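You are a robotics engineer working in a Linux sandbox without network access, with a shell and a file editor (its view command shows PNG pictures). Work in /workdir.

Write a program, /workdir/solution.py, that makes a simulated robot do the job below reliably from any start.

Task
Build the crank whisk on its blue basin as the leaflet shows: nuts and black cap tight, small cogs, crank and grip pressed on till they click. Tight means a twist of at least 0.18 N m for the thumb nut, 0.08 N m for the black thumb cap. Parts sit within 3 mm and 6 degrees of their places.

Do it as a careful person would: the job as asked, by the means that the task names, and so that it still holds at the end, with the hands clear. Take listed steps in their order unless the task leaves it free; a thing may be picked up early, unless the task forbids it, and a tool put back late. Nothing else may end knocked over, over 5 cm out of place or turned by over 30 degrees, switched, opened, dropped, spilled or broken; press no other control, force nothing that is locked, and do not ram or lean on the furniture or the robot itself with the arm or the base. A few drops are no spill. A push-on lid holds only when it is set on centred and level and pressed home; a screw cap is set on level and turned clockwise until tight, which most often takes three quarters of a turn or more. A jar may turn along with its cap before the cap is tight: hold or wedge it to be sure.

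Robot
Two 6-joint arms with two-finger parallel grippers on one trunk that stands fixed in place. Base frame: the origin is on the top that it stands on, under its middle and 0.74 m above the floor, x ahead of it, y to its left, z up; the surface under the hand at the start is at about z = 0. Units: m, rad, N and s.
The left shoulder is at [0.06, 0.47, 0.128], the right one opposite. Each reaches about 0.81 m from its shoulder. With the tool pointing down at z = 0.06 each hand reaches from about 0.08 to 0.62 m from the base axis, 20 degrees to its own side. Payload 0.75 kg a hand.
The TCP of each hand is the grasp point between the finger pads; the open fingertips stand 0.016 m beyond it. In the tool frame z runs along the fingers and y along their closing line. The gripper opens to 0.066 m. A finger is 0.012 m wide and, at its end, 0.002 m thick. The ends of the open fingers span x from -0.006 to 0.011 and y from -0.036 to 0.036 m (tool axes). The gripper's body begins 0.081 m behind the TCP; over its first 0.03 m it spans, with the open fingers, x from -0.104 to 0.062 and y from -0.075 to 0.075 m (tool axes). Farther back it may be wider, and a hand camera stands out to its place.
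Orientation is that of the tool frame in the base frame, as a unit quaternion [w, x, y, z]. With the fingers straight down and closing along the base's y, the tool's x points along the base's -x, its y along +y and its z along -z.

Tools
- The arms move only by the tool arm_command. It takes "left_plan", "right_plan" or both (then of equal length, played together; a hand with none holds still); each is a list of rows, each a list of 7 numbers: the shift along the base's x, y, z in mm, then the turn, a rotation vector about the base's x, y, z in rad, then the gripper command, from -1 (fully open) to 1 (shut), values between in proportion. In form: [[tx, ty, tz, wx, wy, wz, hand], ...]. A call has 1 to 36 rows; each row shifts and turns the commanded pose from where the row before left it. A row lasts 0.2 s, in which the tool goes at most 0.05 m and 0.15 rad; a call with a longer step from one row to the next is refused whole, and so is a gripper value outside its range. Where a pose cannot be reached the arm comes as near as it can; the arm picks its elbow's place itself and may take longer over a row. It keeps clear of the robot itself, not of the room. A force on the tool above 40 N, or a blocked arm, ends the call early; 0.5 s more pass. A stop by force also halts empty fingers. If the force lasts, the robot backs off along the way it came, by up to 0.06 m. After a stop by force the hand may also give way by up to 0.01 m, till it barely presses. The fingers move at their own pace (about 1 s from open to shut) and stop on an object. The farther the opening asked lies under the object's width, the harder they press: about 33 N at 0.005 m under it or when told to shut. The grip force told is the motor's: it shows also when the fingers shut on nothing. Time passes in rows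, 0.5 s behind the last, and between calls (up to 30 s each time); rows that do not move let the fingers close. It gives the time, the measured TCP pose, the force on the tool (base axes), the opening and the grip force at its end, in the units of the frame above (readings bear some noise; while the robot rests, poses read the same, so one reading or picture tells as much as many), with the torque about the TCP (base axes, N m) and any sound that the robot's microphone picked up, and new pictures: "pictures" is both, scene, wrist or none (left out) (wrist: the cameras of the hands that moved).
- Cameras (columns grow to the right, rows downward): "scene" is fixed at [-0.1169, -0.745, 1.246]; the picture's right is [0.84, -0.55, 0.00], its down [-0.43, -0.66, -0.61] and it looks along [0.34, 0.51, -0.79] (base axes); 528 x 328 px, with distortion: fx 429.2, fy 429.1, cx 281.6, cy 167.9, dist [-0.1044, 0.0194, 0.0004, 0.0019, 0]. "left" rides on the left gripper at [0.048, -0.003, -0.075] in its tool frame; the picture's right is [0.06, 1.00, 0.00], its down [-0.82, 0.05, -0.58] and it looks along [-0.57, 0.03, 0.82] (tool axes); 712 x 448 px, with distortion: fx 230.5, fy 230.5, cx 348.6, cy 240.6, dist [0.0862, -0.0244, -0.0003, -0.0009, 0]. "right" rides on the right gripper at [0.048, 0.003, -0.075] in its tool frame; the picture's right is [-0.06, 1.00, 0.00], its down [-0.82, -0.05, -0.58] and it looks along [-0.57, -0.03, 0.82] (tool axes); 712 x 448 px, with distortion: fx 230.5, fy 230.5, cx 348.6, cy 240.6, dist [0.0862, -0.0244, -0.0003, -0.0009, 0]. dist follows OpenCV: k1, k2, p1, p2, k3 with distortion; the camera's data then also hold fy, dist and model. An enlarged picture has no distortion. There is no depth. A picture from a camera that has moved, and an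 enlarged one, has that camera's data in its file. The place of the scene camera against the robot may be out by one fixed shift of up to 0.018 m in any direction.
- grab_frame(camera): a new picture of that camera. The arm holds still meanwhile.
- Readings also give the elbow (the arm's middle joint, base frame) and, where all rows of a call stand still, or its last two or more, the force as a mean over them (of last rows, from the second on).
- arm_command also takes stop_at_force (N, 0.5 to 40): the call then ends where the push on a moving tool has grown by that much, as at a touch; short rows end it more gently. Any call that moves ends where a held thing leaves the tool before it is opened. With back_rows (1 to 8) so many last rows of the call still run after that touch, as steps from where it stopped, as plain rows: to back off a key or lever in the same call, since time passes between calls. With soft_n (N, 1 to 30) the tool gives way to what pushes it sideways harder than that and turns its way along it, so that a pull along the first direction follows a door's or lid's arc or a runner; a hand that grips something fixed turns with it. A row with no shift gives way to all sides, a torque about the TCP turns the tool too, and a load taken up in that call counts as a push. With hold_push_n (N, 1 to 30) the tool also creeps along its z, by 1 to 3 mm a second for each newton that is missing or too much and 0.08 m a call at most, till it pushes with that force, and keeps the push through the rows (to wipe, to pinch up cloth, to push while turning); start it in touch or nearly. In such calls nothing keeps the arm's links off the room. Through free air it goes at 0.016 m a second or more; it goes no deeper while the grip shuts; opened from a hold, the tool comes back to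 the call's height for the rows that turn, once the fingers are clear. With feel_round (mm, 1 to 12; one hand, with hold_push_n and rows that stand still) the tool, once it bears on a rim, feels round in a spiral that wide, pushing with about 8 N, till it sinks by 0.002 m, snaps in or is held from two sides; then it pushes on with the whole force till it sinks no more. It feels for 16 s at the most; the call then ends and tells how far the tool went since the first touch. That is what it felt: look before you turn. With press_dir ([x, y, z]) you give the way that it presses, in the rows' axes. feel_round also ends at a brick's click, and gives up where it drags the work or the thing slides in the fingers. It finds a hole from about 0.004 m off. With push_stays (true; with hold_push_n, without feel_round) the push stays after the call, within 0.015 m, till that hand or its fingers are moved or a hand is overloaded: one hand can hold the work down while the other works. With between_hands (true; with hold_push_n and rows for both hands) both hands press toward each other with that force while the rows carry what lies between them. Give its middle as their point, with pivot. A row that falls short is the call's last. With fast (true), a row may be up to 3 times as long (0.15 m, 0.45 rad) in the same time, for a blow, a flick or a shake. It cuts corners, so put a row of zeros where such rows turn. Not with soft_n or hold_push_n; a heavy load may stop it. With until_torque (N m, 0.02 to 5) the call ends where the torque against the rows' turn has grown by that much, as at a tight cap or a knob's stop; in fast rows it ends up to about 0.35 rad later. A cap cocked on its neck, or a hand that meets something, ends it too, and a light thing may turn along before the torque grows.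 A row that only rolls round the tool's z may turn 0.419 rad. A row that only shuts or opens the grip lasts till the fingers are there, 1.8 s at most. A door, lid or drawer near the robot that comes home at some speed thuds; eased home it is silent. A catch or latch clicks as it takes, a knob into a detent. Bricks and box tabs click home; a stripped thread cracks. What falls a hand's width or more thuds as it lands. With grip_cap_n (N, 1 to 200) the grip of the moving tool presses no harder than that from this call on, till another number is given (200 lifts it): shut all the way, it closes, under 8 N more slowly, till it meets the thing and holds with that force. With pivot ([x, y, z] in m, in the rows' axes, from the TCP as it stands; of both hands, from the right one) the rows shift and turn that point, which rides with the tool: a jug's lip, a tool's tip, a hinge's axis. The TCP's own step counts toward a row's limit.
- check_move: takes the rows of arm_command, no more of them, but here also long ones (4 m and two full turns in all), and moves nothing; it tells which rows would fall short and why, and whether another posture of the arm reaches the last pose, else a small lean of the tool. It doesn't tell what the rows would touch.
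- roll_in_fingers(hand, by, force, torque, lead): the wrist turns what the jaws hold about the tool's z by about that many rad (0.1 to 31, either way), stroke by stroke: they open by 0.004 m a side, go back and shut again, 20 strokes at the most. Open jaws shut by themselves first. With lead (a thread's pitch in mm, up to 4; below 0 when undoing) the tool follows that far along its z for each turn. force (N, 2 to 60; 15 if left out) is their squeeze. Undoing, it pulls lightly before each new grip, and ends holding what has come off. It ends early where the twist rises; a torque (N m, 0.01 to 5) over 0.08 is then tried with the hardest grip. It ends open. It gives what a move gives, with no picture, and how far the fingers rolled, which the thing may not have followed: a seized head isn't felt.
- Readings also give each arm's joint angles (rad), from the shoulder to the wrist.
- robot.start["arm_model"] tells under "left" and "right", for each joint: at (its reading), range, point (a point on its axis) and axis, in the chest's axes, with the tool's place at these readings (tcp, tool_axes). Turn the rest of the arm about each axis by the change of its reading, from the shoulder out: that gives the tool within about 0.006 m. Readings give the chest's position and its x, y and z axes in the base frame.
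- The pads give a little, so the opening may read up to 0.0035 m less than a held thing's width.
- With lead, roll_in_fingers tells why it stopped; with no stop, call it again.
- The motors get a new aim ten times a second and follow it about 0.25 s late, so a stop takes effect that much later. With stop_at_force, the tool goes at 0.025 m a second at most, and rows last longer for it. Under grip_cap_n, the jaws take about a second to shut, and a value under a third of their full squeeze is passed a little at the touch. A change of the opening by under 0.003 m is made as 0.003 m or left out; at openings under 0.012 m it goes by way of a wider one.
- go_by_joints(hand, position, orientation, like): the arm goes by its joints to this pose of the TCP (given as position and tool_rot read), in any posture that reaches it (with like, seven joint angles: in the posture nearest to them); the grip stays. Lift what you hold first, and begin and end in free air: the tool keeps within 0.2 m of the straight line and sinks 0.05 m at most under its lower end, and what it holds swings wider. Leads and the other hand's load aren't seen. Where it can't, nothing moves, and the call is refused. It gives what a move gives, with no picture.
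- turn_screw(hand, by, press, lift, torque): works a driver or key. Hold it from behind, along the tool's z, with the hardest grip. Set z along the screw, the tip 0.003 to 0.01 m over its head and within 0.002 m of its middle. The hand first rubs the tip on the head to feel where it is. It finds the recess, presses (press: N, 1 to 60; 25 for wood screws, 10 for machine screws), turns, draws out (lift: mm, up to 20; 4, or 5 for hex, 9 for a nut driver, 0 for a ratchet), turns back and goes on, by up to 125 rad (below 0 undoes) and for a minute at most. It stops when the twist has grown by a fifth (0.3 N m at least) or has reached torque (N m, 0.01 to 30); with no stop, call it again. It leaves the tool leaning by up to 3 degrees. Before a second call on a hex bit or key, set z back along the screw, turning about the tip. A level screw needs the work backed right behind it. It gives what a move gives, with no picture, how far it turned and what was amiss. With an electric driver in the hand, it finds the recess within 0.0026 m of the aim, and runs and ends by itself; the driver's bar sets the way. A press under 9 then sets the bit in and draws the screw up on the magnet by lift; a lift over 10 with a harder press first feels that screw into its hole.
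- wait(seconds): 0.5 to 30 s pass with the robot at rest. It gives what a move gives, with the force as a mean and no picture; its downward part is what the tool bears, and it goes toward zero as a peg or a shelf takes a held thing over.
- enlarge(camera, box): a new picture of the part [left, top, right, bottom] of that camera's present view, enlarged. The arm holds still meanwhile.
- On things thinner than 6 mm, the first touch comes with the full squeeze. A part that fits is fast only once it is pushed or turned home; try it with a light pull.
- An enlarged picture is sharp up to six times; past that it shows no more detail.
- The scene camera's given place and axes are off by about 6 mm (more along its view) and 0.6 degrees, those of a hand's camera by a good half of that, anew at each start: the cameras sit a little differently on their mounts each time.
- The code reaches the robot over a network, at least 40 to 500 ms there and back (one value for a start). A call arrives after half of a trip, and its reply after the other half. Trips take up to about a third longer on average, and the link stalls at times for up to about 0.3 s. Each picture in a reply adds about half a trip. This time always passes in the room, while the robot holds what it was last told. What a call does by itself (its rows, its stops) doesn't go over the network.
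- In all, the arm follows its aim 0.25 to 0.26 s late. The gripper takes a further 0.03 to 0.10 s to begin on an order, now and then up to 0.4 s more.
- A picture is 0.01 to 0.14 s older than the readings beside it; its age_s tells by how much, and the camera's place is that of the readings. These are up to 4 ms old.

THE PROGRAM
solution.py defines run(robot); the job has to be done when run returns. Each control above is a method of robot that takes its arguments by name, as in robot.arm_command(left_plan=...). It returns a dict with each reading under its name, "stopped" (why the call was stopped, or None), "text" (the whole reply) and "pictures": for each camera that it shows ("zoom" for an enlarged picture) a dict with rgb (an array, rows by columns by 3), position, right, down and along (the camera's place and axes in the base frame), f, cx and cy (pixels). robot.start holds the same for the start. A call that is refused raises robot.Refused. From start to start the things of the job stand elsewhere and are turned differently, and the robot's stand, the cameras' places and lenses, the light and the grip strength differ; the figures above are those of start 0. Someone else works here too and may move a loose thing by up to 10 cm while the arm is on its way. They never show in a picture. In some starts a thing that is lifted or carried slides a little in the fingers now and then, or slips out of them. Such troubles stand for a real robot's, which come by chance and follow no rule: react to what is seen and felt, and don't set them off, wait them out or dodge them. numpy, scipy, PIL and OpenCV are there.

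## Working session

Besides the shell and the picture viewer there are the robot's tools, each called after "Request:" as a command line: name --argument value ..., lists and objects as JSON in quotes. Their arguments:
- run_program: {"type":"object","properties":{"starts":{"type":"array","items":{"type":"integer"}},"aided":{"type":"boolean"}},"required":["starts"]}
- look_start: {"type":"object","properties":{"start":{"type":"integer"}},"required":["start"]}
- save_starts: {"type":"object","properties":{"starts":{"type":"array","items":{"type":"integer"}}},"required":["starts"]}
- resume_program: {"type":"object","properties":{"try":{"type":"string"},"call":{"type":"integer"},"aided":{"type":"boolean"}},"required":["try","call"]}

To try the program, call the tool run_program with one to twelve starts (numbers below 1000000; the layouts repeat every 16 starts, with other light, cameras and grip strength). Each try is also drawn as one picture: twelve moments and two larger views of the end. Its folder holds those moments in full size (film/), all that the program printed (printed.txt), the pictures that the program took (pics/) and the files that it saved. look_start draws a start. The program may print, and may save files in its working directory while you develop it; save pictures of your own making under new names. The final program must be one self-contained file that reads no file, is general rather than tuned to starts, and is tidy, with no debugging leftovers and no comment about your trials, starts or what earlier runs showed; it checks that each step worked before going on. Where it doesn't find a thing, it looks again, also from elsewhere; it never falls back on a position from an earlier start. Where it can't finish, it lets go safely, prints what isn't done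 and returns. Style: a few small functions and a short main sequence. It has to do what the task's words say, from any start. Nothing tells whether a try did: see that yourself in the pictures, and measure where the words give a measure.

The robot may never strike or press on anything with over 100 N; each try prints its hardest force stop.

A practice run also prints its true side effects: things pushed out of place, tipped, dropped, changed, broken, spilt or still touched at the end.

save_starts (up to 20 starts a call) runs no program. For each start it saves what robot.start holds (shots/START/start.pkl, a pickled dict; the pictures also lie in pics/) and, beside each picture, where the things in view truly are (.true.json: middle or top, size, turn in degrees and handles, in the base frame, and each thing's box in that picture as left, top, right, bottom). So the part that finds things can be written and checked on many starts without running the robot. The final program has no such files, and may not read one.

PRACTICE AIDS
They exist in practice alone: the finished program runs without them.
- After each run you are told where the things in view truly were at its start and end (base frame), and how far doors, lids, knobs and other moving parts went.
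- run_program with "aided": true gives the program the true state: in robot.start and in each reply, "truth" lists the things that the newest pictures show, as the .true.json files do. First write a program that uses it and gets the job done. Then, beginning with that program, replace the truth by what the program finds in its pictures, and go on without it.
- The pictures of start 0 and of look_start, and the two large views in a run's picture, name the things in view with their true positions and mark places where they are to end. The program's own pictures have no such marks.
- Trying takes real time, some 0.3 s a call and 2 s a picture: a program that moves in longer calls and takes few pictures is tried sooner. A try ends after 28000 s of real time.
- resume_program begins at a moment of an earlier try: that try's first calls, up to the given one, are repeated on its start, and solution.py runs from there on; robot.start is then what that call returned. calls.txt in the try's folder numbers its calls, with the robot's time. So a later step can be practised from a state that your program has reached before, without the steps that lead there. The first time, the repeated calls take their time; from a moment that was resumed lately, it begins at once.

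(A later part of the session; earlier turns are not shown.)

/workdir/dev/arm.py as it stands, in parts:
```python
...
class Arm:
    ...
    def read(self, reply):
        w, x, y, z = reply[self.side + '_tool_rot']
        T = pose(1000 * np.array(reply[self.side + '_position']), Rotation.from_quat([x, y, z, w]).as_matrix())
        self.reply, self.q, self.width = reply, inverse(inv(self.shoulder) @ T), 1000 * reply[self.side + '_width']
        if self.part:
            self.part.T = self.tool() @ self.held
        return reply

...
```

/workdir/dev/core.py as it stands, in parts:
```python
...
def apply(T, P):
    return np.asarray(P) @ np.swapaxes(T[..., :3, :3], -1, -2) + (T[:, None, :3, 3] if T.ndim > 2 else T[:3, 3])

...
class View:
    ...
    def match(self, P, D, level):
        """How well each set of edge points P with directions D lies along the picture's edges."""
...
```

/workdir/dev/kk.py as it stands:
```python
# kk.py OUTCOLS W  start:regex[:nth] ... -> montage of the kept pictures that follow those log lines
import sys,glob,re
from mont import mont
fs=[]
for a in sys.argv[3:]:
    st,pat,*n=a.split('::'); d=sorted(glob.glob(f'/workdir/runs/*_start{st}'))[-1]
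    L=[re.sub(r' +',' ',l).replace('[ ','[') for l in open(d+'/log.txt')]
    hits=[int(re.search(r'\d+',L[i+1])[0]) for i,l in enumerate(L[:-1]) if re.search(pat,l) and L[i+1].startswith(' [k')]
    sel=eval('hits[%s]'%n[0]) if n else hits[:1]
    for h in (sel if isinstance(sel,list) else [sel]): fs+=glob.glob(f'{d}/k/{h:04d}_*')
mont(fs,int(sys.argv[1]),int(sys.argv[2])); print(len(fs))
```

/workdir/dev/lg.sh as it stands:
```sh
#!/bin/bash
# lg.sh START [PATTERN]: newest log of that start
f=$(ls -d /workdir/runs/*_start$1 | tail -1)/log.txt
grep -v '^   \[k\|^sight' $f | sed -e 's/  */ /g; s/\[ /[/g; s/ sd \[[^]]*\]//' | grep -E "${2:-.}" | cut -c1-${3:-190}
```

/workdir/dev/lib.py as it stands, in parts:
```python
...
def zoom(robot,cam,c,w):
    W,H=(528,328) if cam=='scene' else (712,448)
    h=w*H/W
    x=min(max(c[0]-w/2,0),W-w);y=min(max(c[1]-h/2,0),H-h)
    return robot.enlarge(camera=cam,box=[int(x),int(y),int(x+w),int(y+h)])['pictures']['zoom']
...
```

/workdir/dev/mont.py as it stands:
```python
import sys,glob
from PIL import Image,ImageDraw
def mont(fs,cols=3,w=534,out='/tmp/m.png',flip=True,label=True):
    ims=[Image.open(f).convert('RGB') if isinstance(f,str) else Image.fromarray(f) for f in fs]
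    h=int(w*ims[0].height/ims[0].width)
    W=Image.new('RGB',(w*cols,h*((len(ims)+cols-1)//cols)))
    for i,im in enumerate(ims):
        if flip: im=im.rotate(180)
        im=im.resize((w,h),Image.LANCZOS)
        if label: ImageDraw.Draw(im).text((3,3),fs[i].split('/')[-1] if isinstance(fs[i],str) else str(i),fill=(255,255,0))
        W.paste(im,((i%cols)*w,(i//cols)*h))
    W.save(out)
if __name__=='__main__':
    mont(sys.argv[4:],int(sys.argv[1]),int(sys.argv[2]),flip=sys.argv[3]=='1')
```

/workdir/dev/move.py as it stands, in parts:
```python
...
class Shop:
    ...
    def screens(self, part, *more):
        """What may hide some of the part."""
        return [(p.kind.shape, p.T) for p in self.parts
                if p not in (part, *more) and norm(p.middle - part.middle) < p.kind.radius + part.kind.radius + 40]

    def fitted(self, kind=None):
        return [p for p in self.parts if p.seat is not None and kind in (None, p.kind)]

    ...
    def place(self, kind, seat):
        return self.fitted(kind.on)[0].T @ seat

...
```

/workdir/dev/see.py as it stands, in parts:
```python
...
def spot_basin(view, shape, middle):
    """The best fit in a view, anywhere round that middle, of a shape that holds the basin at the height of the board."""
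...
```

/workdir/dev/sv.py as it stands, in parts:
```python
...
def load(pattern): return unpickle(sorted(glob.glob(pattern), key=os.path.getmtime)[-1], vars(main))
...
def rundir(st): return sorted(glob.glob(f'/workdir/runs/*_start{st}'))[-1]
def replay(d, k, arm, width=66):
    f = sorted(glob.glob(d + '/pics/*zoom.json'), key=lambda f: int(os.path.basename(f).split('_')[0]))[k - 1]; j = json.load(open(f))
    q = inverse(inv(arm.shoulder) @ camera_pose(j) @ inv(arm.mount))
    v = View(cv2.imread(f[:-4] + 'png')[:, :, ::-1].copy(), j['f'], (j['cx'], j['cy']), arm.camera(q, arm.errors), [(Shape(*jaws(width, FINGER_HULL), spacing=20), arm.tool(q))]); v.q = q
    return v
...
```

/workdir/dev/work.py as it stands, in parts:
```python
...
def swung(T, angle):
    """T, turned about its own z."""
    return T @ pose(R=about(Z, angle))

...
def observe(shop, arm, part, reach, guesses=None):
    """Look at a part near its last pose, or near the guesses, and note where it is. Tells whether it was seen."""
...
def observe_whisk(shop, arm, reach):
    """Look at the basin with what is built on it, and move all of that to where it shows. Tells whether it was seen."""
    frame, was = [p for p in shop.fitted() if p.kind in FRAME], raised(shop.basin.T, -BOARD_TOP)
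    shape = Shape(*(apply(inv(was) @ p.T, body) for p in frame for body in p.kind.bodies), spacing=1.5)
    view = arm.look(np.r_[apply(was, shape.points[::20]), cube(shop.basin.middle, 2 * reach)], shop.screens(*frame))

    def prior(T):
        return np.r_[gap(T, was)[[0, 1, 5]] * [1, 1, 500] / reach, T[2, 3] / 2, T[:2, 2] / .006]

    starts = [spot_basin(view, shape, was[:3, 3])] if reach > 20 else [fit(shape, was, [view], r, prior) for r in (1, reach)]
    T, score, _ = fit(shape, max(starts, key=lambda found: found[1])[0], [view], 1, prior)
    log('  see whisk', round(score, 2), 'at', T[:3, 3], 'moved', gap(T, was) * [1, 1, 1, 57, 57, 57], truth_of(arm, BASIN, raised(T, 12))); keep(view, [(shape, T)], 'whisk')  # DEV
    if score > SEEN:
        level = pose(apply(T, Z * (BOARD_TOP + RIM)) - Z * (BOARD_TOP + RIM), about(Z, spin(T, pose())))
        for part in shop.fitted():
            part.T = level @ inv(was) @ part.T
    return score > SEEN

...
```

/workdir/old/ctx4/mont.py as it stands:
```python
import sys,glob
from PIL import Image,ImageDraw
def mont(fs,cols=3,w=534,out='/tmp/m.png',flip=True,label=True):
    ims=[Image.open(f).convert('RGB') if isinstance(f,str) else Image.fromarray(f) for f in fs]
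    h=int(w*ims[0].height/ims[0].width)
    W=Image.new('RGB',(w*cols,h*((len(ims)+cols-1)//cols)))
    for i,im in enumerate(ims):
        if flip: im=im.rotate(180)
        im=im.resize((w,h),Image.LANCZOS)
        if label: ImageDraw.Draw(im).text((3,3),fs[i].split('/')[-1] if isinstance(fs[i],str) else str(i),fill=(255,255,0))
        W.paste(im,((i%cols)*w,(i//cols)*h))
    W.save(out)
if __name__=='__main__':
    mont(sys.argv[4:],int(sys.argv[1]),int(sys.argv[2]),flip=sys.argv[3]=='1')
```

```bash
cd /workdir; cat > /tmp/t20.py <<'E'
from sv import *
import time
d='/workdir/runs/032_start48'
shop=load(d+'/ck/*_1330.pkl')
arm=shop.arms[0]
fs=sorted(glob.glob(d+'/pics/*zoom.json'), key=lambda f: int(os.path.basename(f).split('_')[0]))
print(len(fs))
for k in (259,260):
    v=replay(d,k,arm)
    arm.settle=lambda: None
    def look(P,screens=()):
        v.screens=v.screens[:1]+list(screens); return v
    arm.look=look
    print(observe_whisk(shop,arm,100))
    (crank,), (grip,) = shop.fitted(CRANK), shop.fitted(GRIP)
    home = shop.place(CRANK, crank.seat)
    t=time.time()
    print(observe(shop, arm, grip, 3, swung(home, np.radians(np.arange(0, 360, 4))) @ grip.seat), time.time()-t)
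    print(np.degrees(np.arctan2(*apply(inv(home), grip.middle)[1::-1])), grip.middle)
    print(observe(shop, arm, shop.fitted(CAP)[0], 3))
E
dev/py /tmp/t20.py 2>&1 | tail -12
```

```text
304
False
True 0.3446226119995117
-118.20891843359156 [-49.25  25.65 186.58]
True
True
True 0.330829381942749
-116.75599573190894 [-49.26  24.88 184.24]
True
```

```bash
cd /workdir; python3 - <<'E'
s=open('dev/work.py').read()
a='''    starts = [spot_basin(view, shape, was[:3, 3])] if reach > 20 else [fit(shape, was, [view], r, prior) for r in (1, reach)]
'''
b='''    starts = [fit(shape, was, [view], r, prior) for r in (1, min(reach, 12))]
    if reach > 12:
        starts.append(spot_basin(view, shape, was[:3, 3]))
'''
assert a in s
open('dev/work.py','w').write(s.replace(a,b))
E
dev/py /tmp/t20.py 2>&1 | tail -12; free -m
```

```text
304
True
True 0.35819125175476074
-117.15198700421455 [-49.04  25.48 186.1 ]
True
True
True 0.2792956829071045
-116.63071470795614 [-49.18  24.72 183.98]
True
               total        used        free      shared  buff/cache   available
Mem:            3984         404        3365          13         458        3579
Swap:              0           0           0
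```

Request:
run_program --starts '[49,50,51,52,53,54]' --aided true

```text
start 49: the program ran to its end; ended at 2338 s after 1495 calls; force stops 0; side effects: none; picture: runs/034_start49/film.png
truly, at the start (base frame, m): eared whisking basin middle [0.345, 0.0, 0.072], turned -90.0 degrees; whisk bridge middle [0.335, 0.3, 0.061], turned -90.0 degrees; wire beater middle [0.48, 0.186, 0.068], turned 29.0 degrees; wire beater middle [0.422, 0.367, 0.068], turned 119.0 degrees; splash guard middle [0.457, -0.225, 0.027], turned -90.0 degrees; splash guard middle [0.367, -0.225, 0.027], turned -90.0 degrees; drive cog middle [0.221, -0.24, 0.038], turned 47.0 degrees; cog housing middle [0.455, -0.39, 0.026], turned -90.0 degrees; small cog middle [0.168, 0.069, 0.016], turned 101.0 degrees; thumb nut middle [0.409, 0.164, 0.02], turned -129.0 degrees; small cog middle [0.2, 0.02, 0.022], turned -44.0 degrees; thumb nut middle [0.214, 0.146, 0.02], turned 127.0 degrees; crank arm middle [0.281, -0.349, 0.027], turned -164.0 degrees; black thumb cap middle [0.25, 0.423, 0.021], turned -78.0 degrees; crank grip middle [0.29, -0.425, 0.024], turned -16.0 degrees; whisk board middle [0.345, 0.0, 0.016], turned -90.0 degrees
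truly, at the end (base frame, m): eared whisking basin middle [0.344, -0.001, 0.072], turned -90.0 degrees; whisk bridge middle [0.345, -0.001, 0.144], turned -90.0 degrees; wire beater middle [0.345, 0.033, 0.08], turned -2.0 degrees; wire beater middle [0.344, -0.035, 0.08], turned 75.0 degrees; splash guard middle [0.457, -0.225, 0.027], turned -90.0 degrees; splash guard middle [0.367, -0.225, 0.027], turned -90.0 degrees; cog housing middle [0.345, 0.0, 0.131], turned -90.0 degrees; thumb nut middle [0.344, -0.098, 0.125], turned -151.0 degrees; thumb nut middle [0.345, 0.096, 0.125], turned 67.0 degrees; crank arm middle [0.367, -0.014, 0.172], turned -31.0 degrees; black thumb cap middle [0.345, -0.001, 0.18], turned 102.0 degrees; crank grip middle [0.393, -0.03, 0.185], turned -30.0 degrees; whisk leaflet middle [0.627, -0.316, 0.133], turned -91.0 degrees; whisk board middle [0.345, 0.0, 0.016], turned -90.0 degrees
gave up

start 50: the program ran to its end; ended at 1642 s after 1267 calls; force stops 0; side effects: none; picture: runs/034_start50/film.png
truly, at the start (base frame, m): eared whisking basin middle [0.345, 0.05, 0.072], turned -90.0 degrees; whisk bridge middle [0.335, 0.35, 0.061], turned -90.0 degrees; wire beater middle [0.47, 0.219, 0.068], turned 6.0 degrees; wire beater middle [0.492, 0.338, 0.068], turned -115.0 degrees; splash guard middle [0.457, -0.175, 0.027], turned -90.0 degrees; splash guard middle [0.264, -0.215, 0.027], turned -65.0 degrees; drive cog middle [0.263, -0.429, 0.032], turned -6.0 degrees; cog housing middle [0.414, -0.33, 0.026], turned 58.0 degrees; small cog middle [0.326, -0.343, 0.022], turned 148.0 degrees; thumb nut middle [0.166, 0.249, 0.008], turned 165.0 degrees; small cog middle [0.218, 0.011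, 0.022], turned -70.0 degrees; thumb nut middle [0.259, 0.438, 0.02], turned 59.0 degrees; crank arm middle [0.162, -0.112, 0.019], turned 88.0 degrees; black thumb cap middle [0.41, 0.389, 0.021], turned -67.0 degrees; crank grip middle [0.232, -0.365, 0.024], turned -82.0 degrees; whisk board middle [0.345, 0.05, 0.016], turned -90.0 degrees
truly, at the end (base frame, m): eared whisking basin middle [0.345, 0.054, 0.072], turned -87.0 degrees; whisk bridge middle [0.346, 0.053, 0.144], turned -86.0 degrees; wire beater middle [0.344, 0.088, 0.08], turned -9.0 degrees; splash guard middle [0.457, -0.175, 0.027], turned -90.0 degrees; splash guard middle [0.264, -0.215, 0.027], turned -65.0 degrees; drive cog middle [0.346, 0.053, 0.143], turned -177.0 degrees; cog housing middle [0.345, 0.052, 0.131], turned -86.0 degrees; small cog middle [0.348, 0.02, 0.128], turned -29.0 degrees; thumb nut middle [0.351, -0.043, 0.125], turned -113.0 degrees; small cog middle [0.344, 0.088, 0.128], turned 129.0 degrees; thumb nut middle [0.34, 0.151, 0.125], turned -20.0 degrees; crank arm middle [0.352, 0.028, 0.172], turned -77.0 degrees; black thumb cap middle [0.346, 0.053, 0.179], turned 82.0 degrees; crank grip middle [0.358, -0.002, 0.185], turned -96.0 degrees; whisk board middle [0.345, 0.05, 0.016], turned -90.0 degrees
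gave up

start 51: the program ran to its end; ended at 1865 s after 1304 calls; force stops 0; side effects: cw gear on the floor; picture: runs/034_start51/film.png
truly, at the start (base frame, m): eared whisking basin middle [0.345, 0.0, 0.072], turned -90.0 degrees; whisk bridge middle [0.335, 0.3, 0.061], turned -90.0 degrees; wire beater middle [0.468, 0.19, 0.068], turned -53.0 degrees; wire beater middle [0.06, 0.279, 0.022], turned -111.0 degrees; splash guard middle [0.457, -0.225, 0.027], turned -90.0 degrees; splash guard middle [0.367, -0.225, 0.027], turned -90.0 degrees; drive cog middle [0.273, -0.48, 0.032], turned -87.0 degrees; cog housing middle [0.443, -0.435, 0.026], turned -69.0 degrees; small cog middle [0.184, -0.241, 0.022], turned 116.0 degrees; thumb nut middle [0.183, -0.051, 0.02], turned -139.0 degrees; small cog middle [0.231, -0.121, 0.022], turned 86.0 degrees; thumb nut middle [0.417, 0.356, 0.02], turned 2.0 degrees; crank arm middle [0.349, -0.433, 0.027], turned -61.0 degrees; black thumb cap middle [0.215, 0.386, 0.021], turned -36.0 degrees; crank grip middle [0.289, -0.35, 0.024], turned 84.0 degrees; whisk board middle [0.345, 0.0, 0.016], turned -90.0 degrees
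truly, at the end (base frame, m): eared whisking basin middle [0.346, -0.003, 0.072], turned -88.0 degrees; whisk bridge middle [0.347, -0.003, 0.144], turned -88.0 degrees; wire beater middle [0.347, -0.036, 0.08], turned -70.0 degrees; wire beater middle [0.345, 0.031, 0.08], turned 168.0 degrees; splash guard middle [0.457, -0.225, 0.027], turned -90.0 degrees; splash guard middle [0.367, -0.225, 0.027], turned -90.0 degrees; cog housing middle [0.443, -0.435, 0.026], turned -69.0 degrees; small cog middle [0.347, -0.036, 0.128], turned 37.0 degrees; thumb nut middle [0.343, 0.094, 0.125], turned -157.0 degrees; small cog middle [0.345, 0.031, 0.128], turned 86.0 degrees; thumb nut middle [0.349, -0.099, 0.125], turned 56.0 degrees; crank arm middle [0.349, -0.433, 0.027], turned -61.0 degrees; black thumb cap middle [0.215, 0.386, 0.021], turned -36.0 degrees; crank grip middle [0.289, -0.35, 0.024], turned 84.0 degrees
gave up

start 52: the program ran to its end; ended at 2172 s after 1423 calls; force stops 0; side effects: none; picture: runs/034_start52/film.png
truly, at the start (base frame, m): eared whisking basin middle [0.345, 0.0, 0.072], turned -90.0 degrees; whisk bridge middle [0.335, 0.3, 0.061], turned -90.0 degrees; wire beater middle [0.48, 0.208, 0.068], turned -153.0 degrees; wire beater middle [0.487, 0.342, 0.068], turned -55.0 degrees; splash guard middle [0.426, -0.268, 0.027], turned 100.0 degrees; splash guard middle [0.191, -0.214, 0.027], turned -104.0 degrees; drive cog middle [0.338, -0.237, 0.038], turned 146.0 degrees; cog housing middle [0.441, -0.474, 0.023], turned 7.0 degrees; small cog middle [0.192, -0.017, 0.022], turned -162.0 degrees; thumb nut middle [0.31, -0.145, 0.02], turned 4.0 degrees; small cog middle [0.395, -0.158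, 0.022], turned -128.0 degrees; thumb nut middle [0.273, 0.249, 0.02], turned 59.0 degrees; crank arm middle [0.321, -0.319, 0.027], turned 115.0 degrees; black thumb cap middle [0.233, 0.055, 0.021], turned -47.0 degrees; crank grip middle [0.228, -0.334, 0.024], turned 90.0 degrees; whisk board middle [0.345, 0.0, 0.016], turned -90.0 degrees
truly, at the end (base frame, m): eared whisking basin middle [0.346, -0.002, 0.072], turned -93.0 degrees; whisk bridge middle [0.345, -0.003, 0.144], turned 87.0 degrees; wire beater middle [0.344, -0.036, 0.08], turned 176.0 degrees; wire beater middle [0.347, 0.032, 0.08], turned -107.0 degrees; splash guard middle [0.291, 0.001, 0.115], turned 87.0 degrees; splash guard middle [0.4, -0.004, 0.115], turned -92.0 degrees; drive cog middle [0.345, -0.003, 0.143], turned 122.0 degrees; cog housing middle [0.346, -0.003, 0.131], turned 88.0 degrees; thumb nut middle [0.342, -0.099, 0.125], turned 24.0 degrees; small cog middle [0.344, -0.036, 0.128], turned -100.0 degrees; thumb nut middle [0.35, 0.095, 0.125], turned 23.0 degrees; crank arm middle [0.343, -0.029, 0.172], turned -95.0 degrees; black thumb cap middle [0.345, -0.003, 0.179], turned -30.0 degrees; crank grip middle [0.34, -0.059, 0.185], turned -73.0 degrees; whisk leaflet middle [0.628, -0.308, 0.133], turned -89.0 degrees

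start 53: the program ran to its end; ended at 2347 s after 1455 calls; force stops 1, the hardest at 40 N; side effects: none; picture: runs/034_start53/film.png
truly, at the start (base frame, m): eared whisking basin middle [0.345, 0.0, 0.072], turned -90.0 degrees; whisk bridge middle [0.335, 0.3, 0.061], turned -90.0 degrees; wire beater middle [0.488, 0.065, 0.068], turned -14.0 degrees; wire beater middle [0.469, 0.394, 0.068], turned -90.0 degrees; splash guard middle [0.457, -0.225, 0.027], turned -90.0 degrees; splash guard middle [0.378, -0.252, 0.027], turned 94.0 degrees; drive cog middle [0.274, -0.279, 0.038], turned 118.0 degrees; cog housing middle [0.284, -0.431, 0.026], turned -120.0 degrees; small cog middle [0.203, 0.077, 0.022], turned -60.0 degrees; thumb nut middle [0.184, 0.136, 0.02], turned -35.0 degrees; small cog middle [0.453, -0.474, 0.01], turned -29.0 degrees; crank arm middle [0.192, -0.246, 0.027], turned 118.0 degrees; black thumb cap middle [0.533, 0.277, 0.013], turned 98.0 degrees; crank grip middle [0.198, -0.129, 0.025], turned -52.0 degrees; whisk board middle [0.345, 0.0, 0.016], turned -90.0 degrees; whisk leaflet middle [0.626, -0.27, 0.133], turned -90.0 degrees
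truly, at the end (base frame, m): eared whisking basin middle [0.346, 0.0, 0.072], turned -90.0 degrees; whisk bridge middle [0.346, -0.001, 0.144], turned 90.0 degrees; wire beater middle [0.346, -0.034, 0.08], turned -26.0 degrees; wire beater middle [0.345, 0.034, 0.08], turned -135.0 degrees; splash guard middle [0.291, -0.001, 0.115], turned 91.0 degrees; splash guard middle [0.4, 0.001, 0.115], turned -88.0 degrees; drive cog middle [0.345, -0.001, 0.143], turned -144.0 degrees; cog housing middle [0.345, -0.001, 0.131], turned 91.0 degrees; small cog middle [0.345, 0.034, 0.128], turned 36.0 degrees; thumb nut middle [0.345, 0.097, 0.125], turned -112.0 degrees; small cog middle [0.346, -0.034, 0.128], turned 102.0 degrees; thumb nut middle [0.346, -0.097, 0.125], turned 144.0 degrees; crank arm middle [0.346, -0.027, 0.172], turned -89.0 degrees; black thumb cap middle [0.346, -0.001, 0.179], turned -2.0 degrees; crank grip middle [0.346, -0.057, 0.185], turned 162.0 degrees

start 54: the program ran to its end; ended at 2216 s after 1572 calls; force stops 2, the hardest at 40 N; side effects: none; picture: runs/034_start54/film.png
truly, at the start (base frame, m): eared whisking basin middle [0.345, 0.0, 0.072], turned -90.0 degrees; whisk bridge middle [0.335, 0.3, 0.061], turned -90.0 degrees; wire beater middle [0.502, 0.123, 0.068], turned 37.0 degrees; wire beater middle [0.417, 0.39, 0.068], turned 62.0 degrees; splash guard middle [0.457, -0.225, 0.027], turned -90.0 degrees; splash guard middle [0.346, -0.253, 0.027], turned -95.0 degrees; drive cog middle [0.403, -0.484, 0.031], turned -39.0 degrees; cog housing middle [0.359, -0.394, 0.026], turned 12.0 degrees; small cog middle [0.232, 0.015, 0.022], turned 140.0 degrees; thumb nut middle [0.192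, 0.082, 0.02], turned -151.0 degrees; small cog middle [0.491, -0.378, 0.022], turned -169.0 degrees; thumb nut middle [0.425, 0.21, 0.02], turned -42.0 degrees; crank arm middle [0.2, -0.218, 0.027], turned 135.0 degrees; black thumb cap middle [0.209, 0.429, 0.021], turned -58.0 degrees; crank grip middle [0.293, -0.279, 0.024], turned -20.0 degrees; whisk board middle [0.345, 0.0, 0.016], turned -90.0 degrees
truly, at the end (base frame, m): eared whisking basin middle [0.347, 0.0, 0.072], turned -90.0 degrees; whisk bridge middle [0.346, 0.001, 0.144], turned -90.0 degrees; wire beater middle [0.347, 0.034, 0.08], turned 14.0 degrees; wire beater middle [0.347, -0.034, 0.08], turned 17.0 degrees; splash guard middle [0.458, -0.225, 0.027], turned -90.0 degrees; splash guard middle [0.347, -0.253, 0.027], turned -95.0 degrees; drive cog middle [0.346, 0.001, 0.143], turned 106.0 degrees; cog housing middle [0.347, 0.0, 0.131], turned -90.0 degrees; small cog middle [0.347, 0.034, 0.128], turned 98.0 degrees; thumb nut middle [0.346, 0.097, 0.125], turned -165.0 degrees; small cog middle [0.347, -0.034, 0.128], turned -141.0 degrees; thumb nut middle [0.347, -0.097, 0.125], turned -81.0 degrees; crank arm middle [0.347, -0.025, 0.172], turned -88.0 degrees; black thumb cap middle [0.346, 0.001, 0.182], turned 119.0 degrees; crank grip middle [0.348, -0.055, 0.185], turned -55.0 degrees; whisk board middle [0.345, 0.0, 0.016], turned -90.0 degrees
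gave up
```

```bash
cd /workdir; for s in 49 50 51 52 53 54; do echo "== $s"; dev/lg.sh $s 'INSTALL|FAILED|ALL DONE|CRANK|^core.Failed|Error|passed its limit|thud' 130 | sed -E 's/INSTALL ([a-z ]+) \[.*/<\1>/' | tr '\n' ';' | sed 's/;FAILED/\nFAILED/g' | cut -c1-400 | head -24; echo; done
```

```text
== 49
<beater>;<beater>;<bridge>;<thumb nut>;<thumb nut>;<small cog>;<small cog>;<drive cog>;<housing>;<crank>;<grip>;<thumb cap>
FAILED install the whisk is not where it was 1654.9 call 1075
FAILED install the whisk is not where it was 1672.6 call 1088
FAILED install the whisk is not where it was 1690.4 call 1101
FAILED install the thumb cap is not where it was 1844.0 call 1180
FAILED install no thumb cap is to be found 1971.3 call 1259
FAILED install no thumb cap is to be found 2087.2 call 1334
FAILED install no thumb cap is to be found 2215.7 call 1413
FAILED install no thumb cap is to be found 2337.5 call 1495;core.Failed: no thumb cap is to be found;

== 50
FAILED search row 1 steps farther than a row can; nothing moved 130.6 call 111
FAILED search row 1 steps farther than a row can; nothing moved 155.5 call 119
FAILED search row 1 steps farther than a row can; nothing moved 178.5 call 127;<beater>;<beater>;<bridge>;<thumb nut>
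FAILED install the thumb nut lies otherwise than it seemed 462.9 call 369;<thumb nut>;<small cog>;<small cog>;<drive cog>;<housing>;<crank>;<grip>
FAILED install the crank is not to be seen 1364.8 call 1056;<thumb cap>
FAILED install the thumb cap has slipped 1422.0 call 1111;CRANK off 10.398 right
FAILED align_crank the grip is not where it was 1631.4 call 1258; (crank,), (grip,), arm = shop.fitted(CRANK), shop.fitted(GRIP), shop.arms[1];ValueError: not enough values to unpack (expected 1, got 0);

== 51
<beater>;<beater>;<bridge>;<thumb nut>;<thumb nut>;<small cog>;<small cog>;<drive cog>; >> 1161.8 heard: thud, thud, thud | stopped in row 5 (right hand): the held thing left the tool; the commanded pose is now the me
FAILED install the drive cog has slipped out 1161.8 call 795
FAILED install no drive cog is to be found 1258.9 call 866
FAILED install no drive cog is to be found 1363.0 call 939
FAILED install no drive cog is to be found 1462.1 call 1012
FAILED install no drive cog is to be found 1560.7 call 1085
FAILED install no drive cog is to be found 1653.6 call 1158
FAILED install no drive cog is to be found 1759.0 call 1231
FAILED install no drive cog is to be found 1864.9 call 1304;core.Failed: no drive cog is to be found;

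== 52
<beater>;<beater>;<bridge>;<thumb nut>;<thumb nut>;<small cog>;<small cog>;<drive cog>;<housing>;<crank>;<grip>;<thumb cap>;CRANK off 37.432 right;CRANK off -0.682 right;<guard>
FAILED install the guard is not where it was 1880.4 call 1226;<guard>;CRANK off -2.793 right;ALL DONE 2171.9;

== 53
<beater>;<beater>;<bridge>;<thumb nut>
FAILED install the thumb nut has slipped out 495.8 call 325
FAILED install the thumb nut has slipped out 529.6 call 349
FAILED install the thumb nut is not where it was 567.7 call 376;<thumb nut>;<small cog>;<small cog>; >> 1421.2 heard: snap | stopped in row 7 (right hand): the force on the tool passed its limit at 40 N (the readings are from afte;<drive cog>;<housing>;<crank>;<grip>;<thumb cap>;CRANK off 3.026 right;CRANK off 2.715 right;<guard>;<guard>;CRANK off 2.695 right;ALL DONE 2346.5;

== 54
<beater>;<beater>;<bridge>;<thumb nut>;<thumb nut>; >> 706.5 stopped in row 2 (left hand): the force on the tool passed its limit at 40 N (the readings are from after the stop); the;<small cog>; >> 1028.4 heard: snap | stopped in row 6 (left hand): the force on the tool passed its limit at 40 N (the readings are from after;<small cog>;<drive cog>;<housing>;<crank>;<grip>;<thumb cap>
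FAILED install the thumb cap is not where it was 1469.1 call 1045
FAILED install no thumb cap is to be found 1562.8 call 1116
FAILED install no thumb cap is to be found 1672.3 call 1195
FAILED install no thumb cap is to be found 1770.7 call 1275
FAILED install no thumb cap is to be found 1880.7 call 1348
FAILED install no thumb cap is to be found 1994.4 call 1421
FAILED install no thumb cap is to be found 2096.9 call 1495
FAILED install no thumb cap is to be found 2215.2 call 1572;core.Failed: no thumb cap is to be found;
```

```bash
cd /workdir; for s in 49 54 50; do echo "== $s"; awk '/INSTALL thumb cap/{f=1} /no thumb cap/{f=0} f' runs/034_start$s/log.txt | sed -E 's/ +/ /g' | grep -E 'see|TIGHT|stroke|FAILED|CRANK|swing|width|route' | awk '/see whisk/ && $3>0.6 {next} 1' | cut -c1-165 | head -42; done
```

```text
== 49
 route thumb cap 5.129 direct 5.129 left take 4.21 put 0.919 left 0.0 G [-0.26 0. -0.97] 26 to [ -0.23 -0.08 170.1 ] [0. 0. 1.]
 see thumb cap 0.81 at [-93.17 422.7 11.17] moved [ 9.91 -0.23 3.71 -0.9 -4.14 0.42] | err [ 1.23 -0.18 -1.55] tilt 4.3/0 yaw -78.0
 see thumb cap 0.86 at [-93.82 422.58 11.46] moved [-0.65 -0.12 0.29 -1.52 2.99 30. ] | err [ 0.96 -0.31 -1.25] tilt 1.8/0 yaw -78.0
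 width 25.4 33.1 held0 [-1.6 0.55 22.63]
 see thumb cap 0.69 at [-93.84 422.95 43.15] moved [ 0.25 -0.21 1.32 0.59 1.36 0.07] | err [ 0.06 -1.04 -0.55] tilt 0.7/0 yaw -78.0
 held [-1.56 0.44 21.27] [ 0.27 0. -0.96] width 25.4
 see thumb cap 0.62 at [ 0.46 -0.38 214.32] moved [-0.02 -0. 0.15 -0.11 0.04 0.17] | err [ 1.45 0.64 -0.38] tilt 0.1/0 yaw 31.0
 held [-1.51 0.46 21.12] [ 0.26 0. -0.96] width 25.4
 see thumb cap 0.61 at [ 2.65 0.97 189.99] moved [ 0.02 0.03 -0.01 0.06 -0.01 0.29] | err [ 1.59 -0.03 -0.71] tilt 0.4/0 yaw 30.0
 held [-1.55 0.44 21.13] [ 0.27 0. -0.96] width 25.4
 see thumb cap 0.63 at [ 1.58 -0.46 172.96] moved [ 0.13 -0.09 0.61 -0.47 -0.56 0.09] | err [ 1.64 0.51 -0.74] tilt 0.5/0 yaw 30.0
 held [-1.31 0.32 20.55] [ 0.26 0.01 -0.97] width 25.4
 see thumb cap 0.84 at [ 1.29 0.02 172.57] moved [ 0.34 0.16 -0.35 1.76 1.26 0.26] | err [ 1.48 0.76 -1.14] tilt 2.2/0 yaw 30.0
TIGHTEN left 21 [ 0.25 0.06 -0.97]
 see whisk 0.18 at [ 0.66 -0.86 -0.45] moved [-0.3 -0.71 2.13 -0.1 -0.07 0.34] | err [ 0.59 0.24 -0.55] tilt 0.1/0 yaw -90.0
FAILED install the whisk is not where it was 1654.9 call 1075
TIGHTEN left 21 [ 0.3 0.07 -0.95]
 see whisk 0.32 at [-1.35 -0.94 1.69] moved [-1.51 -0.57 2.05 0.09 0.18 -0.6 ] | err [-1.17 -0.03 1.59] tilt 0.2/0 yaw -90.0
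FAILED install the whisk is not where it was 1672.6 call 1088
TIGHTEN left 21 [ 0.25 0.06 -0.97]
 see whisk 0.32 at [ 0.15 -1.21 5.07] moved [-0.39 -0.32 5.47 0.12 0.2 -0.7 ] | err [ 0.36 -0.34 4.97] tilt 0.2/0 yaw -90.0
FAILED install the whisk is not where it was 1690.4 call 1101
TIGHTEN right 19 [-0.17 0.26 -0.95]
 see thumb cap 0.54 at [ -0.89 -0.36 172.69] moved [-0.27 0.35 -0.06 0.84 0.34 0.47] | err [-0.84 0.51 -1.01] tilt 0.9/0 yaw 30.0
 see thumb cap 0.55 at [ -0.54 -0.35 173.06] moved [-0.08 -0.17 -1.44 -0.15 -0.1 0.43] | err [-0.51 0.55 -0.64] tilt 0.7/0 yaw 30.0
 stroke 1.22 25.7 [-2.33 3.91 -3.15 -3.33 -3.93 0.37] [0.52, -0.06, 0.17]
 see thumb cap 0.5 at [ -0.33 -0.44 173.08] moved [ 0.36 0.22 -0.33 0.26 0.23 -9.9 ] | err [-0.28 0.41 -0.62] tilt 1.1/0 yaw -102.0
 stroke 1.212 26.0 [ -2.56 -0.5 4.05 -0.57 -11.81 -0.85] [0.46, -0.01, 0.16]
 see thumb cap 0.53 at [ -0.59 -0.18 172.64] moved [-0.41 -0.66 -0.4 -0.1 -0.21 9.24] | err [-0.55 0.7 -0.07] tilt 0.9/0 yaw 129.0
 stroke 1.209 26.0 [ -2.35 -3.26 9.98 -0.68 -16.56 -0.05] [0.42, -0.07, 0.16]
 see thumb cap 0.55 at [ -0.77 -0.57 172.3 ] moved [-0.1 -0.13 -0.18 0.22 -0.44 31.28] | err [-0.72 0.3 -0.4 ] tilt 1.0/0 yaw 1.0
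 stroke 1.207 25.4 [ -5.36 6.36 -12.25 0.49 1.16 0.12] [0.56, 0.03, 0.21]
 see whisk 0.46 at [ 0.85 -0.4 0.49] moved [ 1.11 -0.22 0.92 -0.17 -0.14 -0.23] | err [0.7 0.79 0.39] tilt 0.2/0 yaw -90.0
 see thumb cap 0.51 at [ -0.59 -0.52 172.1 ] moved [-0.67 -0.06 -1.13 0.04 0.39 -7.03] | err [-0.5 0.33 -0.61] tilt 1.2/0 yaw -129.0
 stroke 1.202 25.4 [-2.52 1.18 -2.89 -3.52 -7.6 1.51] [0.55, -0.24, 0.14]
 see whisk 0.47 at [-0.59 -0.89 -0.27] moved [-1.17 -0.82 -0.77 -0.17 0.09 0.31] | err [ 0.51 0.29 -0.37] tilt 0.2/0 yaw -90.0
 see thumb cap 0.31 at [ 0.73 -1.96 168.37] moved [ 2.32 -0.94 -2.96 -0.8 -2.14 7.94] | err [ 0.52 -1. -3.34] tilt 1.5/0 yaw 102.0
FAILED install the thumb cap is not where it was 1844.0 call 1180
== 54
 route thumb cap 2.601 direct 2.601 left take 1.015 put 1.587 left 0.0 G [-0.5 0. -0.87] 26 to [ 1.28 0.29 169.9 ] [0. 0. 1.]
 see thumb cap 0.82 at [-135.76 429.24 13.03] moved [ 0.57 0.6 2.35 0.45 0.4 -0.53] | err [0.24 0.2 0.33] tilt 0.3/0 yaw -58.0
 see thumb cap 0.92 at [-135.78 429.47 13.41] moved [-0.02 0.23 0.38 -0.14 0.08 -0.63] | err [0.23 0.44 0.71] tilt 0.2/0 yaw -58.0
 width 26.2 29.1 held0 [-4.13 0.24 21.91]
 see thumb cap 0.86 at [-137.3 429.77 43.21] moved [ 0.24 0.2 0.51 -0.03 -0.24 -0.49] | err [ 0.65 -0.21 0.51] tilt 0.4/0 yaw -58.0
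 held [-4.04 0.49 21.37] [ 0.49 -0.01 -0.87] width 26.2
 see thumb cap 0.86 at [ 2.66 -0.56 212.88] moved [-0.07 -0.02 -0.07 -0.06 0.12 -0.51] | err [ 0.7 0.4 -0.82] tilt 0.4/0 yaw 119.0
 held [-4.13 0.52 21.4 ] [ 0.5 -0.01 -0.87] width 26.2
 see thumb cap 0.86 at [ 2. 1.42 187.77] moved [-0.04 -0.06 -0.02 -0.23 0.14 -0.53] | err [ 1.02 0.47 -0.93] tilt 0.4/0 yaw 120.0
 held [-4.16 0.58 21.41] [ 0.5 -0.01 -0.87] width 26.2
 see thumb cap 0.86 at [ 1.98 1.56 173.29] moved [-0.04 0.04 1.1 -0.02 -0.65 29.01] | err [ 1.07 0.47 -0.41] tilt 0.9/0 yaw 119.0
 held [-3.67 0.52 20.43] [ 0.49 -0.02 -0.87] width 25.9
 see thumb cap 0.88 at [ 2.24 1.59 172.7 ] moved [-0.07 1.2 -2.31 0.73 -0.32 -1.11] | err [ 1.2 0.49 -1. ] tilt 0.8/0 yaw 119.0
TIGHTEN right 21 [-0.2 0.24 -0.95]
 see thumb cap 0.34 at [ 1.69 -0.91 167.42] moved [ 0.14 0.35 -1.93 -2.02 -1.8 -1.64] | err [ 0.44 -1.61 -6.29] tilt 2.7/0 yaw 119.0
FAILED install the thumb cap is not where it was 1469.1 call 1045
== 50
 route thumb cap 1.885 direct 1.885 left take 1.358 put 0.527 left 0.0 G [-0.13 0. -0.99] 26 to [ 1.04 2.66 170.2 ] [0. 0. 1.]
 see thumb cap 0.7 at [ 67.01 339.48 11.67] moved [ 0.51 -0.81 3.23 1.3 -5.92 -0.28] | err [ 1.08 0.28 -1.08] tilt 6.6/0 yaw -67.0
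 see thumb cap 0.64 at [ 67.38 339.76 11.95] moved [ 0.37 0.29 0.28 1.6 -1.69 -0.2 ] | err [ 1.2 0.34 -0.85] tilt 8.7/0 yaw -67.0
 width 25.5 32.7 held0 [-1.13 0.45 22.29]
 see thumb cap 0.6 at [ 68.16 342.08 42.76] moved [ 2. 1.25 1.16 -2.8 -7.51 28.52] | err [ 2.24 0.27 -2.2 ] tilt 14.5/0 yaw -67.0
 held [-3.14 1.38 20.87] [ 0.37 -0.06 -0.93] width 25.5
 see thumb cap 0.34 at [ 2.36 1.12 211.57] moved [ 0.87 0.74 -3.29 0.19 -2.56 8.98] | err [ 0.98 1.07 -6.14] tilt 2.7/15 yaw 3.0
FAILED install the thumb cap has slipped 1422.0 call 1111
 route thumb cap 1.958 direct 1.958 left take 0.978 put 0.98 left 0.0 G [-0.13 0. -0.99] 26 to [ 1.8 2.42 170.69] [0. 0. 1.]
 see thumb cap 0.61 at [-204.23 46.87 0.71] moved [-1.48 1.98 3.72 3. 1.89 0.05] | err [-0.27 0.89 0.01] tilt 0.4/0 yaw -144.0
 see thumb cap 0.6 at [-204.44 46.92 0.56] moved [-0.21 0.05 -0.16 -0.36 0.06 29.85] | err [-0.49 0.97 -0.14] tilt 0.5/0 yaw -144.0
 width 26.1 33.0 held0 [ 0.81 0.99 23.55]
 see thumb cap 0.58 at [-204.32 46.45 31.19] moved [ 0.17 -0.86 2.27 -0.44 -0.16 -0.08] | err [-0.4 0.55 -0.51] tilt 0.8/0 yaw -144.0
 held [ 0.16 0.62 21.23] [ 0.08 -0. -1. ] width 26.1
 see thumb cap 0.67 at [ 3.6 2.4 212.72] moved [-0.02 -0.01 -0.1 -0.11 -0.16 0.03] | err [-0.43 0.39 -0.98] tilt 0.2/1 yaw 94.0
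 held [ 0.13 0.63 21.33] [ 0.08 -0. -1. ] width 26.1
 see thumb cap 0.65 at [ 2.12 3.68 188.43] moved [-0. 0.04 0.02 0.12 0.03 -0.04] | err [ 0.15 0.73 -0.27] tilt 0.4/0 yaw 94.0
 held [ 0.13 0.59 21.31] [ 0.08 -0. -1. ] width 26.1
 see whisk 0.52 at [ 0.77 3.4 -0.75] moved [-0.64 0.24 0.79 -0.11 0.25 0.04] | err [ 0.03 0.52 -0.85] tilt 0.3/0 yaw -87.0
 see thumb cap 0.66 at [ 1.51 2.92 173.31] moved [ 0.08 0.01 0.01 -0.24 -0.32 -0.17] | err [-0.43 0.92 -0.39] tilt 0.4/0 yaw 94.0
 held [ 0.22 0.58 21.31] [ 0.07 -0.01 -1. ] width 26.1
 see thumb cap 0.7 at [ 1.57 2.87 173.36] moved [ 0.15 -0.38 -1.24 -0.27 0.4 0.21] | err [-0.37 0.91 -0.34] tilt 0.5/0 yaw 94.0
TIGHTEN left 41 [ 0. 0. -1.]
 see thumb cap 0.67 at [ 2.49 2.85 173.11] moved [ 0.97 0.16 -0.62 0.43 0.34 0.35] | err [ 0.54 0.79 -0.59] tilt 0.5/0 yaw 94.0
 see thumb cap 0.67 at [ 2.63 2.96 173.01] moved [-0.06 -0.41 0.26 0.22 -0.25 30.28] | err [ 0.68 0.89 -0.69] tilt 0.6/0 yaw 94.0
 stroke 2.533 25.8 [-3.48 -1. 6.87 -4.66 -5.36 -6.81] [-0.08, -0.07, 0.07]
 see thumb cap 0.67 at [ 1.38 2.73 172.65] moved [ 0.14 0.23 -0.94 0.03 -0.12 18.3 ] | err [ 0.43 0.67 -0.05] tilt 0.5/0 yaw 171.0
 stroke 2.522 25.8 [ 0.54 3.6 -4.4 -0.67 4.73 -11.86] [-0.09, 0.0, 0.02]
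 see thumb cap 0.66 at [ 1.63 2.89 171.76] moved [-0.15 0.16 -0.67 0.08 0.01 1.72] | err [ 0.69 0.82 -0.94] tilt 0.6/0 yaw -116.0
 stroke 2.523 25.5 [ 0.63 1.18 0.36 -1.78 -1. -9.07] [-0.24, 0.32, 0.05]
 see thumb cap 0.66 at [ 1.42 3.03 171.22] moved [-0.02 -0.09 -0.84 0.12 -0.16 15.72] | err [ 0.47 0.96 -0.48] tilt 0.6/0 yaw -42.0
 stroke 1.763 25.5 [ -2.56 1.38 0.29 -0.08 -3.79 -766.37] [-0.34, -0.14, 0.3]
 see thumb cap 0.66 at [ 1.8 3.81 170.37] moved [ 0.01 -0.06 -0.66 0.12 -0.23 18.66] | err [ 0.84 0.73 -0.33] tilt 0.6/0 yaw 82.0
 see whisk 0.53 at [1.28 4.14 0.04] moved [ 0.37 0.32 0.46 0.28 -0.14 0.61] | err [ 1.13 -0.15 -0.07] tilt 0.3/0 yaw -87.0
 see grip 0.81 at [ 14.2 -50.51 163.87] moved [ 0.73 0.91 -3.21 -0.82 1.61 12.14] | err [ 1.85 1.38 -2.49] tilt 2.0/2 yaw -96.0
CRANK off 10.398 right
 swing left 0.437 [ 0.1 -0.39 -0.91]
 see crank 0.81 at [ 0.43 4.64 158. ] moved [ 0.47 1.33 0.64 3.59 3.45 -1.05] | err [-0.06 1.72 -1.07] tilt 5.0/2 yaw -77.0
 see grip 0.46 at [ 13.06 -51.09 165.59] moved [-0.33 -2.08 3.26 0.18 -1.35 -9.39] | err [ 0.52 -0.46 -0.81] tilt 4.5/2 yaw -96.0
 see crank 0.86 at [ -0.24 4.79 158.28] moved [-0.29 0.37 0.51 1.66 0.79 0.38] | err [-0.38 1.55 -1.61] tilt 6.8/2 yaw -77.0
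 see grip 0.27 at [ 12.06 -51.02 161. ] moved [ -1.09 -2.16 0.12 1.6 2.99 -23.1 ] | err [ 0.49 -1.84 -5.62] tilt 9.8/2 yaw -96.0
FAILED align_crank the grip is not where it was 1631.4 call 1258
```

```bash
cd /workdir; dev/py dev/kk.py 4 320 '49::see whisk 0.18::0' '49::see whisk 0.32::1' '49::cap 0.31::0' '49::cap 0.51 at \[-0.59::0' '54::cap 0.34::0' '54::cap 0.88 at \[2.24::0' '50::cap 0.6 at \[68::0' '50::cap 0.34::0' '50::grip 0.81::-1' '50::crank 0.86::-1' '50::grip 0.46::-1' '50::grip 0.27::-1'
```

```text
12
```

View /tmp/m.png

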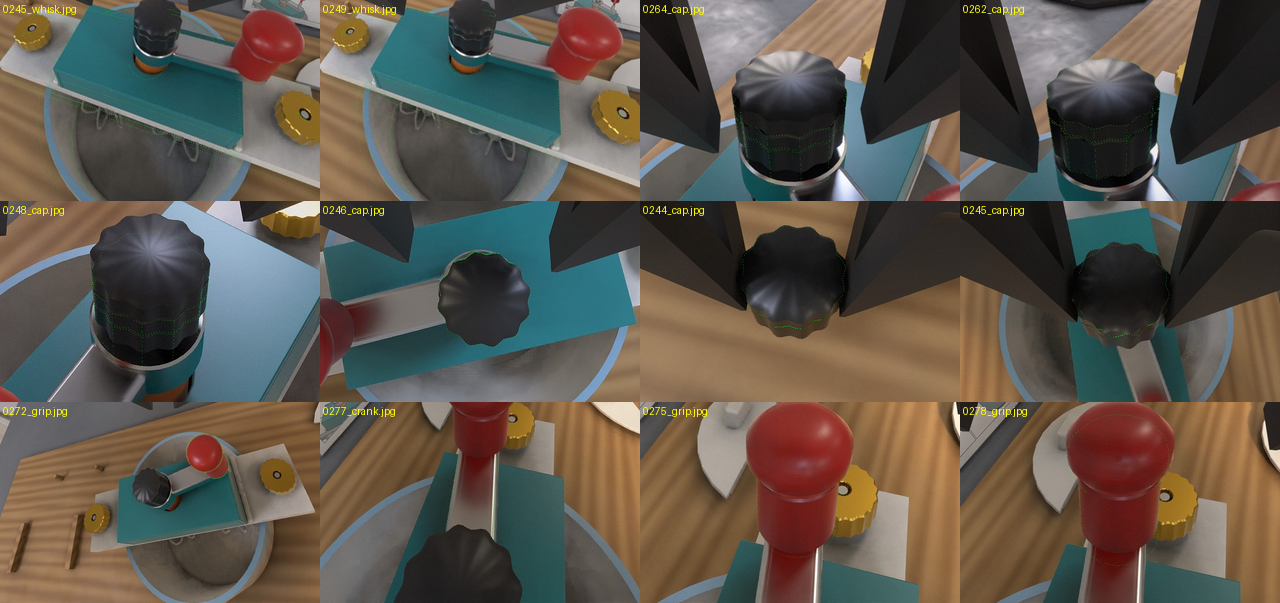

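```bash
cd /workdir; cat > dev/stats.py <<'E'
import re,glob,sys,numpy as np,collections
np.set_printoptions(precision=2,suppress=True,linewidth=200)
S=collections.defaultdict(list)
for f in sum((glob.glob(f'/workdir/runs/{p}_*/log.txt') for p in sys.argv[1:]),[]):
    stage=''
    for l in open(f):
        l=re.sub(r' +',' ',l).replace('[ ','[')
        m=re.match(r'INSTALL ([a-z ]+) \[',l)
        if m: stage=m[1]
        m=re.match(r' see ([a-z ]+) ([\d.]+) at \[(.*?)\] moved \[(.*?)\](?: \| err \[(.*?)\] tilt ([\d.]+)/(\d+))?',l)
        if m:
            e=np.array(m[5].split(),float) if m[5] else np.full(3,np.nan)
            S[m[1]+('@'+stage if m[1]=='whisk' else '')].append([float(m[2]),*e,abs(float(m[6])-float(m[7])) if m[5] else np.nan, float(m[3].split()[2])])
for k,v in S.items():
    v=np.array(v); print(f'{k:18s} n={len(v):4d} score',np.percentile(v[:,0],[0,2,10,50]),'xy',np.nanpercentile(np.hypot(v[:,1],v[:,2]),[50,95]),'z',np.nanpercentile(v[:,3],[2,50,98]),'tilt',np.nanpercentile(v[:,4],[50,95]))
E
dev/py dev/stats.py 032 034
```

```text
beater             n= 129 score [0.44 0.47 0.52 0.66] xy [0.53 1.31] z [-0.18  0.85  1.82] tilt [0.2 0.5]
whisk@beater       n=  54 score [0.5  0.52 0.6  0.66] xy [0.49 0.95] z [-1.27 -0.27  0.32] tilt [0.1  0.33]
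bridge             n=  67 score [0.61 0.66 0.68 0.79] xy [0.72 1.62] z [-0.08  0.85  1.69] tilt [0.2 0.6]
whisk@bridge       n=  29 score [0.5  0.51 0.51 0.62] xy [0.78 1.84] z [-1.19 -0.29  0.31] tilt [0.3  0.46]
thumb nut          n= 317 score [0.02 0.62 0.73 0.82] xy [1.05 1.78] z [-1.25  0.26  1.4 ] tilt [0.3 3.8]
whisk@thumb nut    n= 238 score [0.57 0.59 0.61 0.7 ] xy [1.05 2.04] z [-1.3   0.03  0.84] tilt [0.2 0.4]
small cog          n= 180 score [0.6  0.66 0.67 0.73] xy [0.66 1.38] z [-0.73  0.58  1.62] tilt [0.2 0.7]
whisk@small cog    n= 108 score [0.57 0.58 0.62 0.69] xy [0.68 1.51] z [-1.38 -0.22  0.55] tilt [0.3  0.56]
drive cog          n=  59 score [0.72 0.74 0.76 0.81] xy [0.76 1.52] z [0.01 0.93 1.95] tilt [0.1 0.5]
whisk@drive cog    n=  31 score [0.6  0.61 0.64 0.68] xy [0.6  1.18] z [-0.69 -0.22  0.54] tilt [0.3 0.5]
housing            n=  60 score [0.49 0.61 0.77 0.87] xy [0.96 1.64] z [-0.03  0.73  2.38] tilt [0.5  2.44]
whisk@housing      n=  26 score [0.6  0.6  0.65 0.79] xy [0.58 1.65] z [-1.18 -0.25  0.12] tilt [0.1  0.78]
crank              n= 147 score [0.38 0.49 0.58 0.7 ] xy [0.94 2.65] z [-0.32  1.76  3.04] tilt [0.6 1.9]
whisk@crank        n=  48 score [0.56 0.56 0.58 0.69] xy [0.85 1.62] z [-1.8  -0.44  0.49] tilt [0.35 0.9 ]
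grip               n=  94 score [0.27 0.63 0.69 0.78] xy [0.94 2.26] z [-3.98  1.38  3.1 ] tilt [0.5  1.63]
whisk@grip         n=  55 score [0.54 0.55 0.58 0.66] xy [0.63 1.47] z [-1.13 -0.14  0.62] tilt [0.2 0.4]
thumb cap          n= 123 score [0.31 0.38 0.49 0.6 ] xy [1.07 2.22] z [-2.84 -0.36  0.65] tilt [0.7  3.96]
whisk@thumb cap    n= 124 score [0.18 0.32 0.55 0.67] xy [0.93 1.65] z [-2.6  -0.16  1.48] tilt [0.2  0.58]
guard              n=  81 score [0.14 0.44 0.55 0.66] xy [1.24 2.53] z [-3.03  0.07  3.57] tilt [ 0.9 25. ]
whisk@guard        n=  38 score [0.43 0.43 0.49 0.68] xy [0.99 2.65] z [-0.93 -0.22  0.66] tilt [0.1  0.31]
whisk@             n=   1 score [0.71 0.71 0.71 0.71] xy [0.6 0.6] z [-0.23 -0.23 -0.23] tilt [0.1 0.1]
```

```bash
cd /workdir; cat > /tmp/t21.py <<'E'
from sv import *
ims=[]
for st,k in ((49,262),(54,248),(50,244),(50,275)):
    d=rundir(st)
    f = sorted(glob.glob(d + '/pics/*zoom.png'), key=lambda f: int(os.path.basename(f).split('_')[0]))[k - 1]
    im=cv2.imread(f)[:,:,::-1]
    ims.append(np.uint8(255*(im/255.)**.55))
mont(ims,2,640)
E
dev/py /tmp/t21.py
```

```text
(no output)
```

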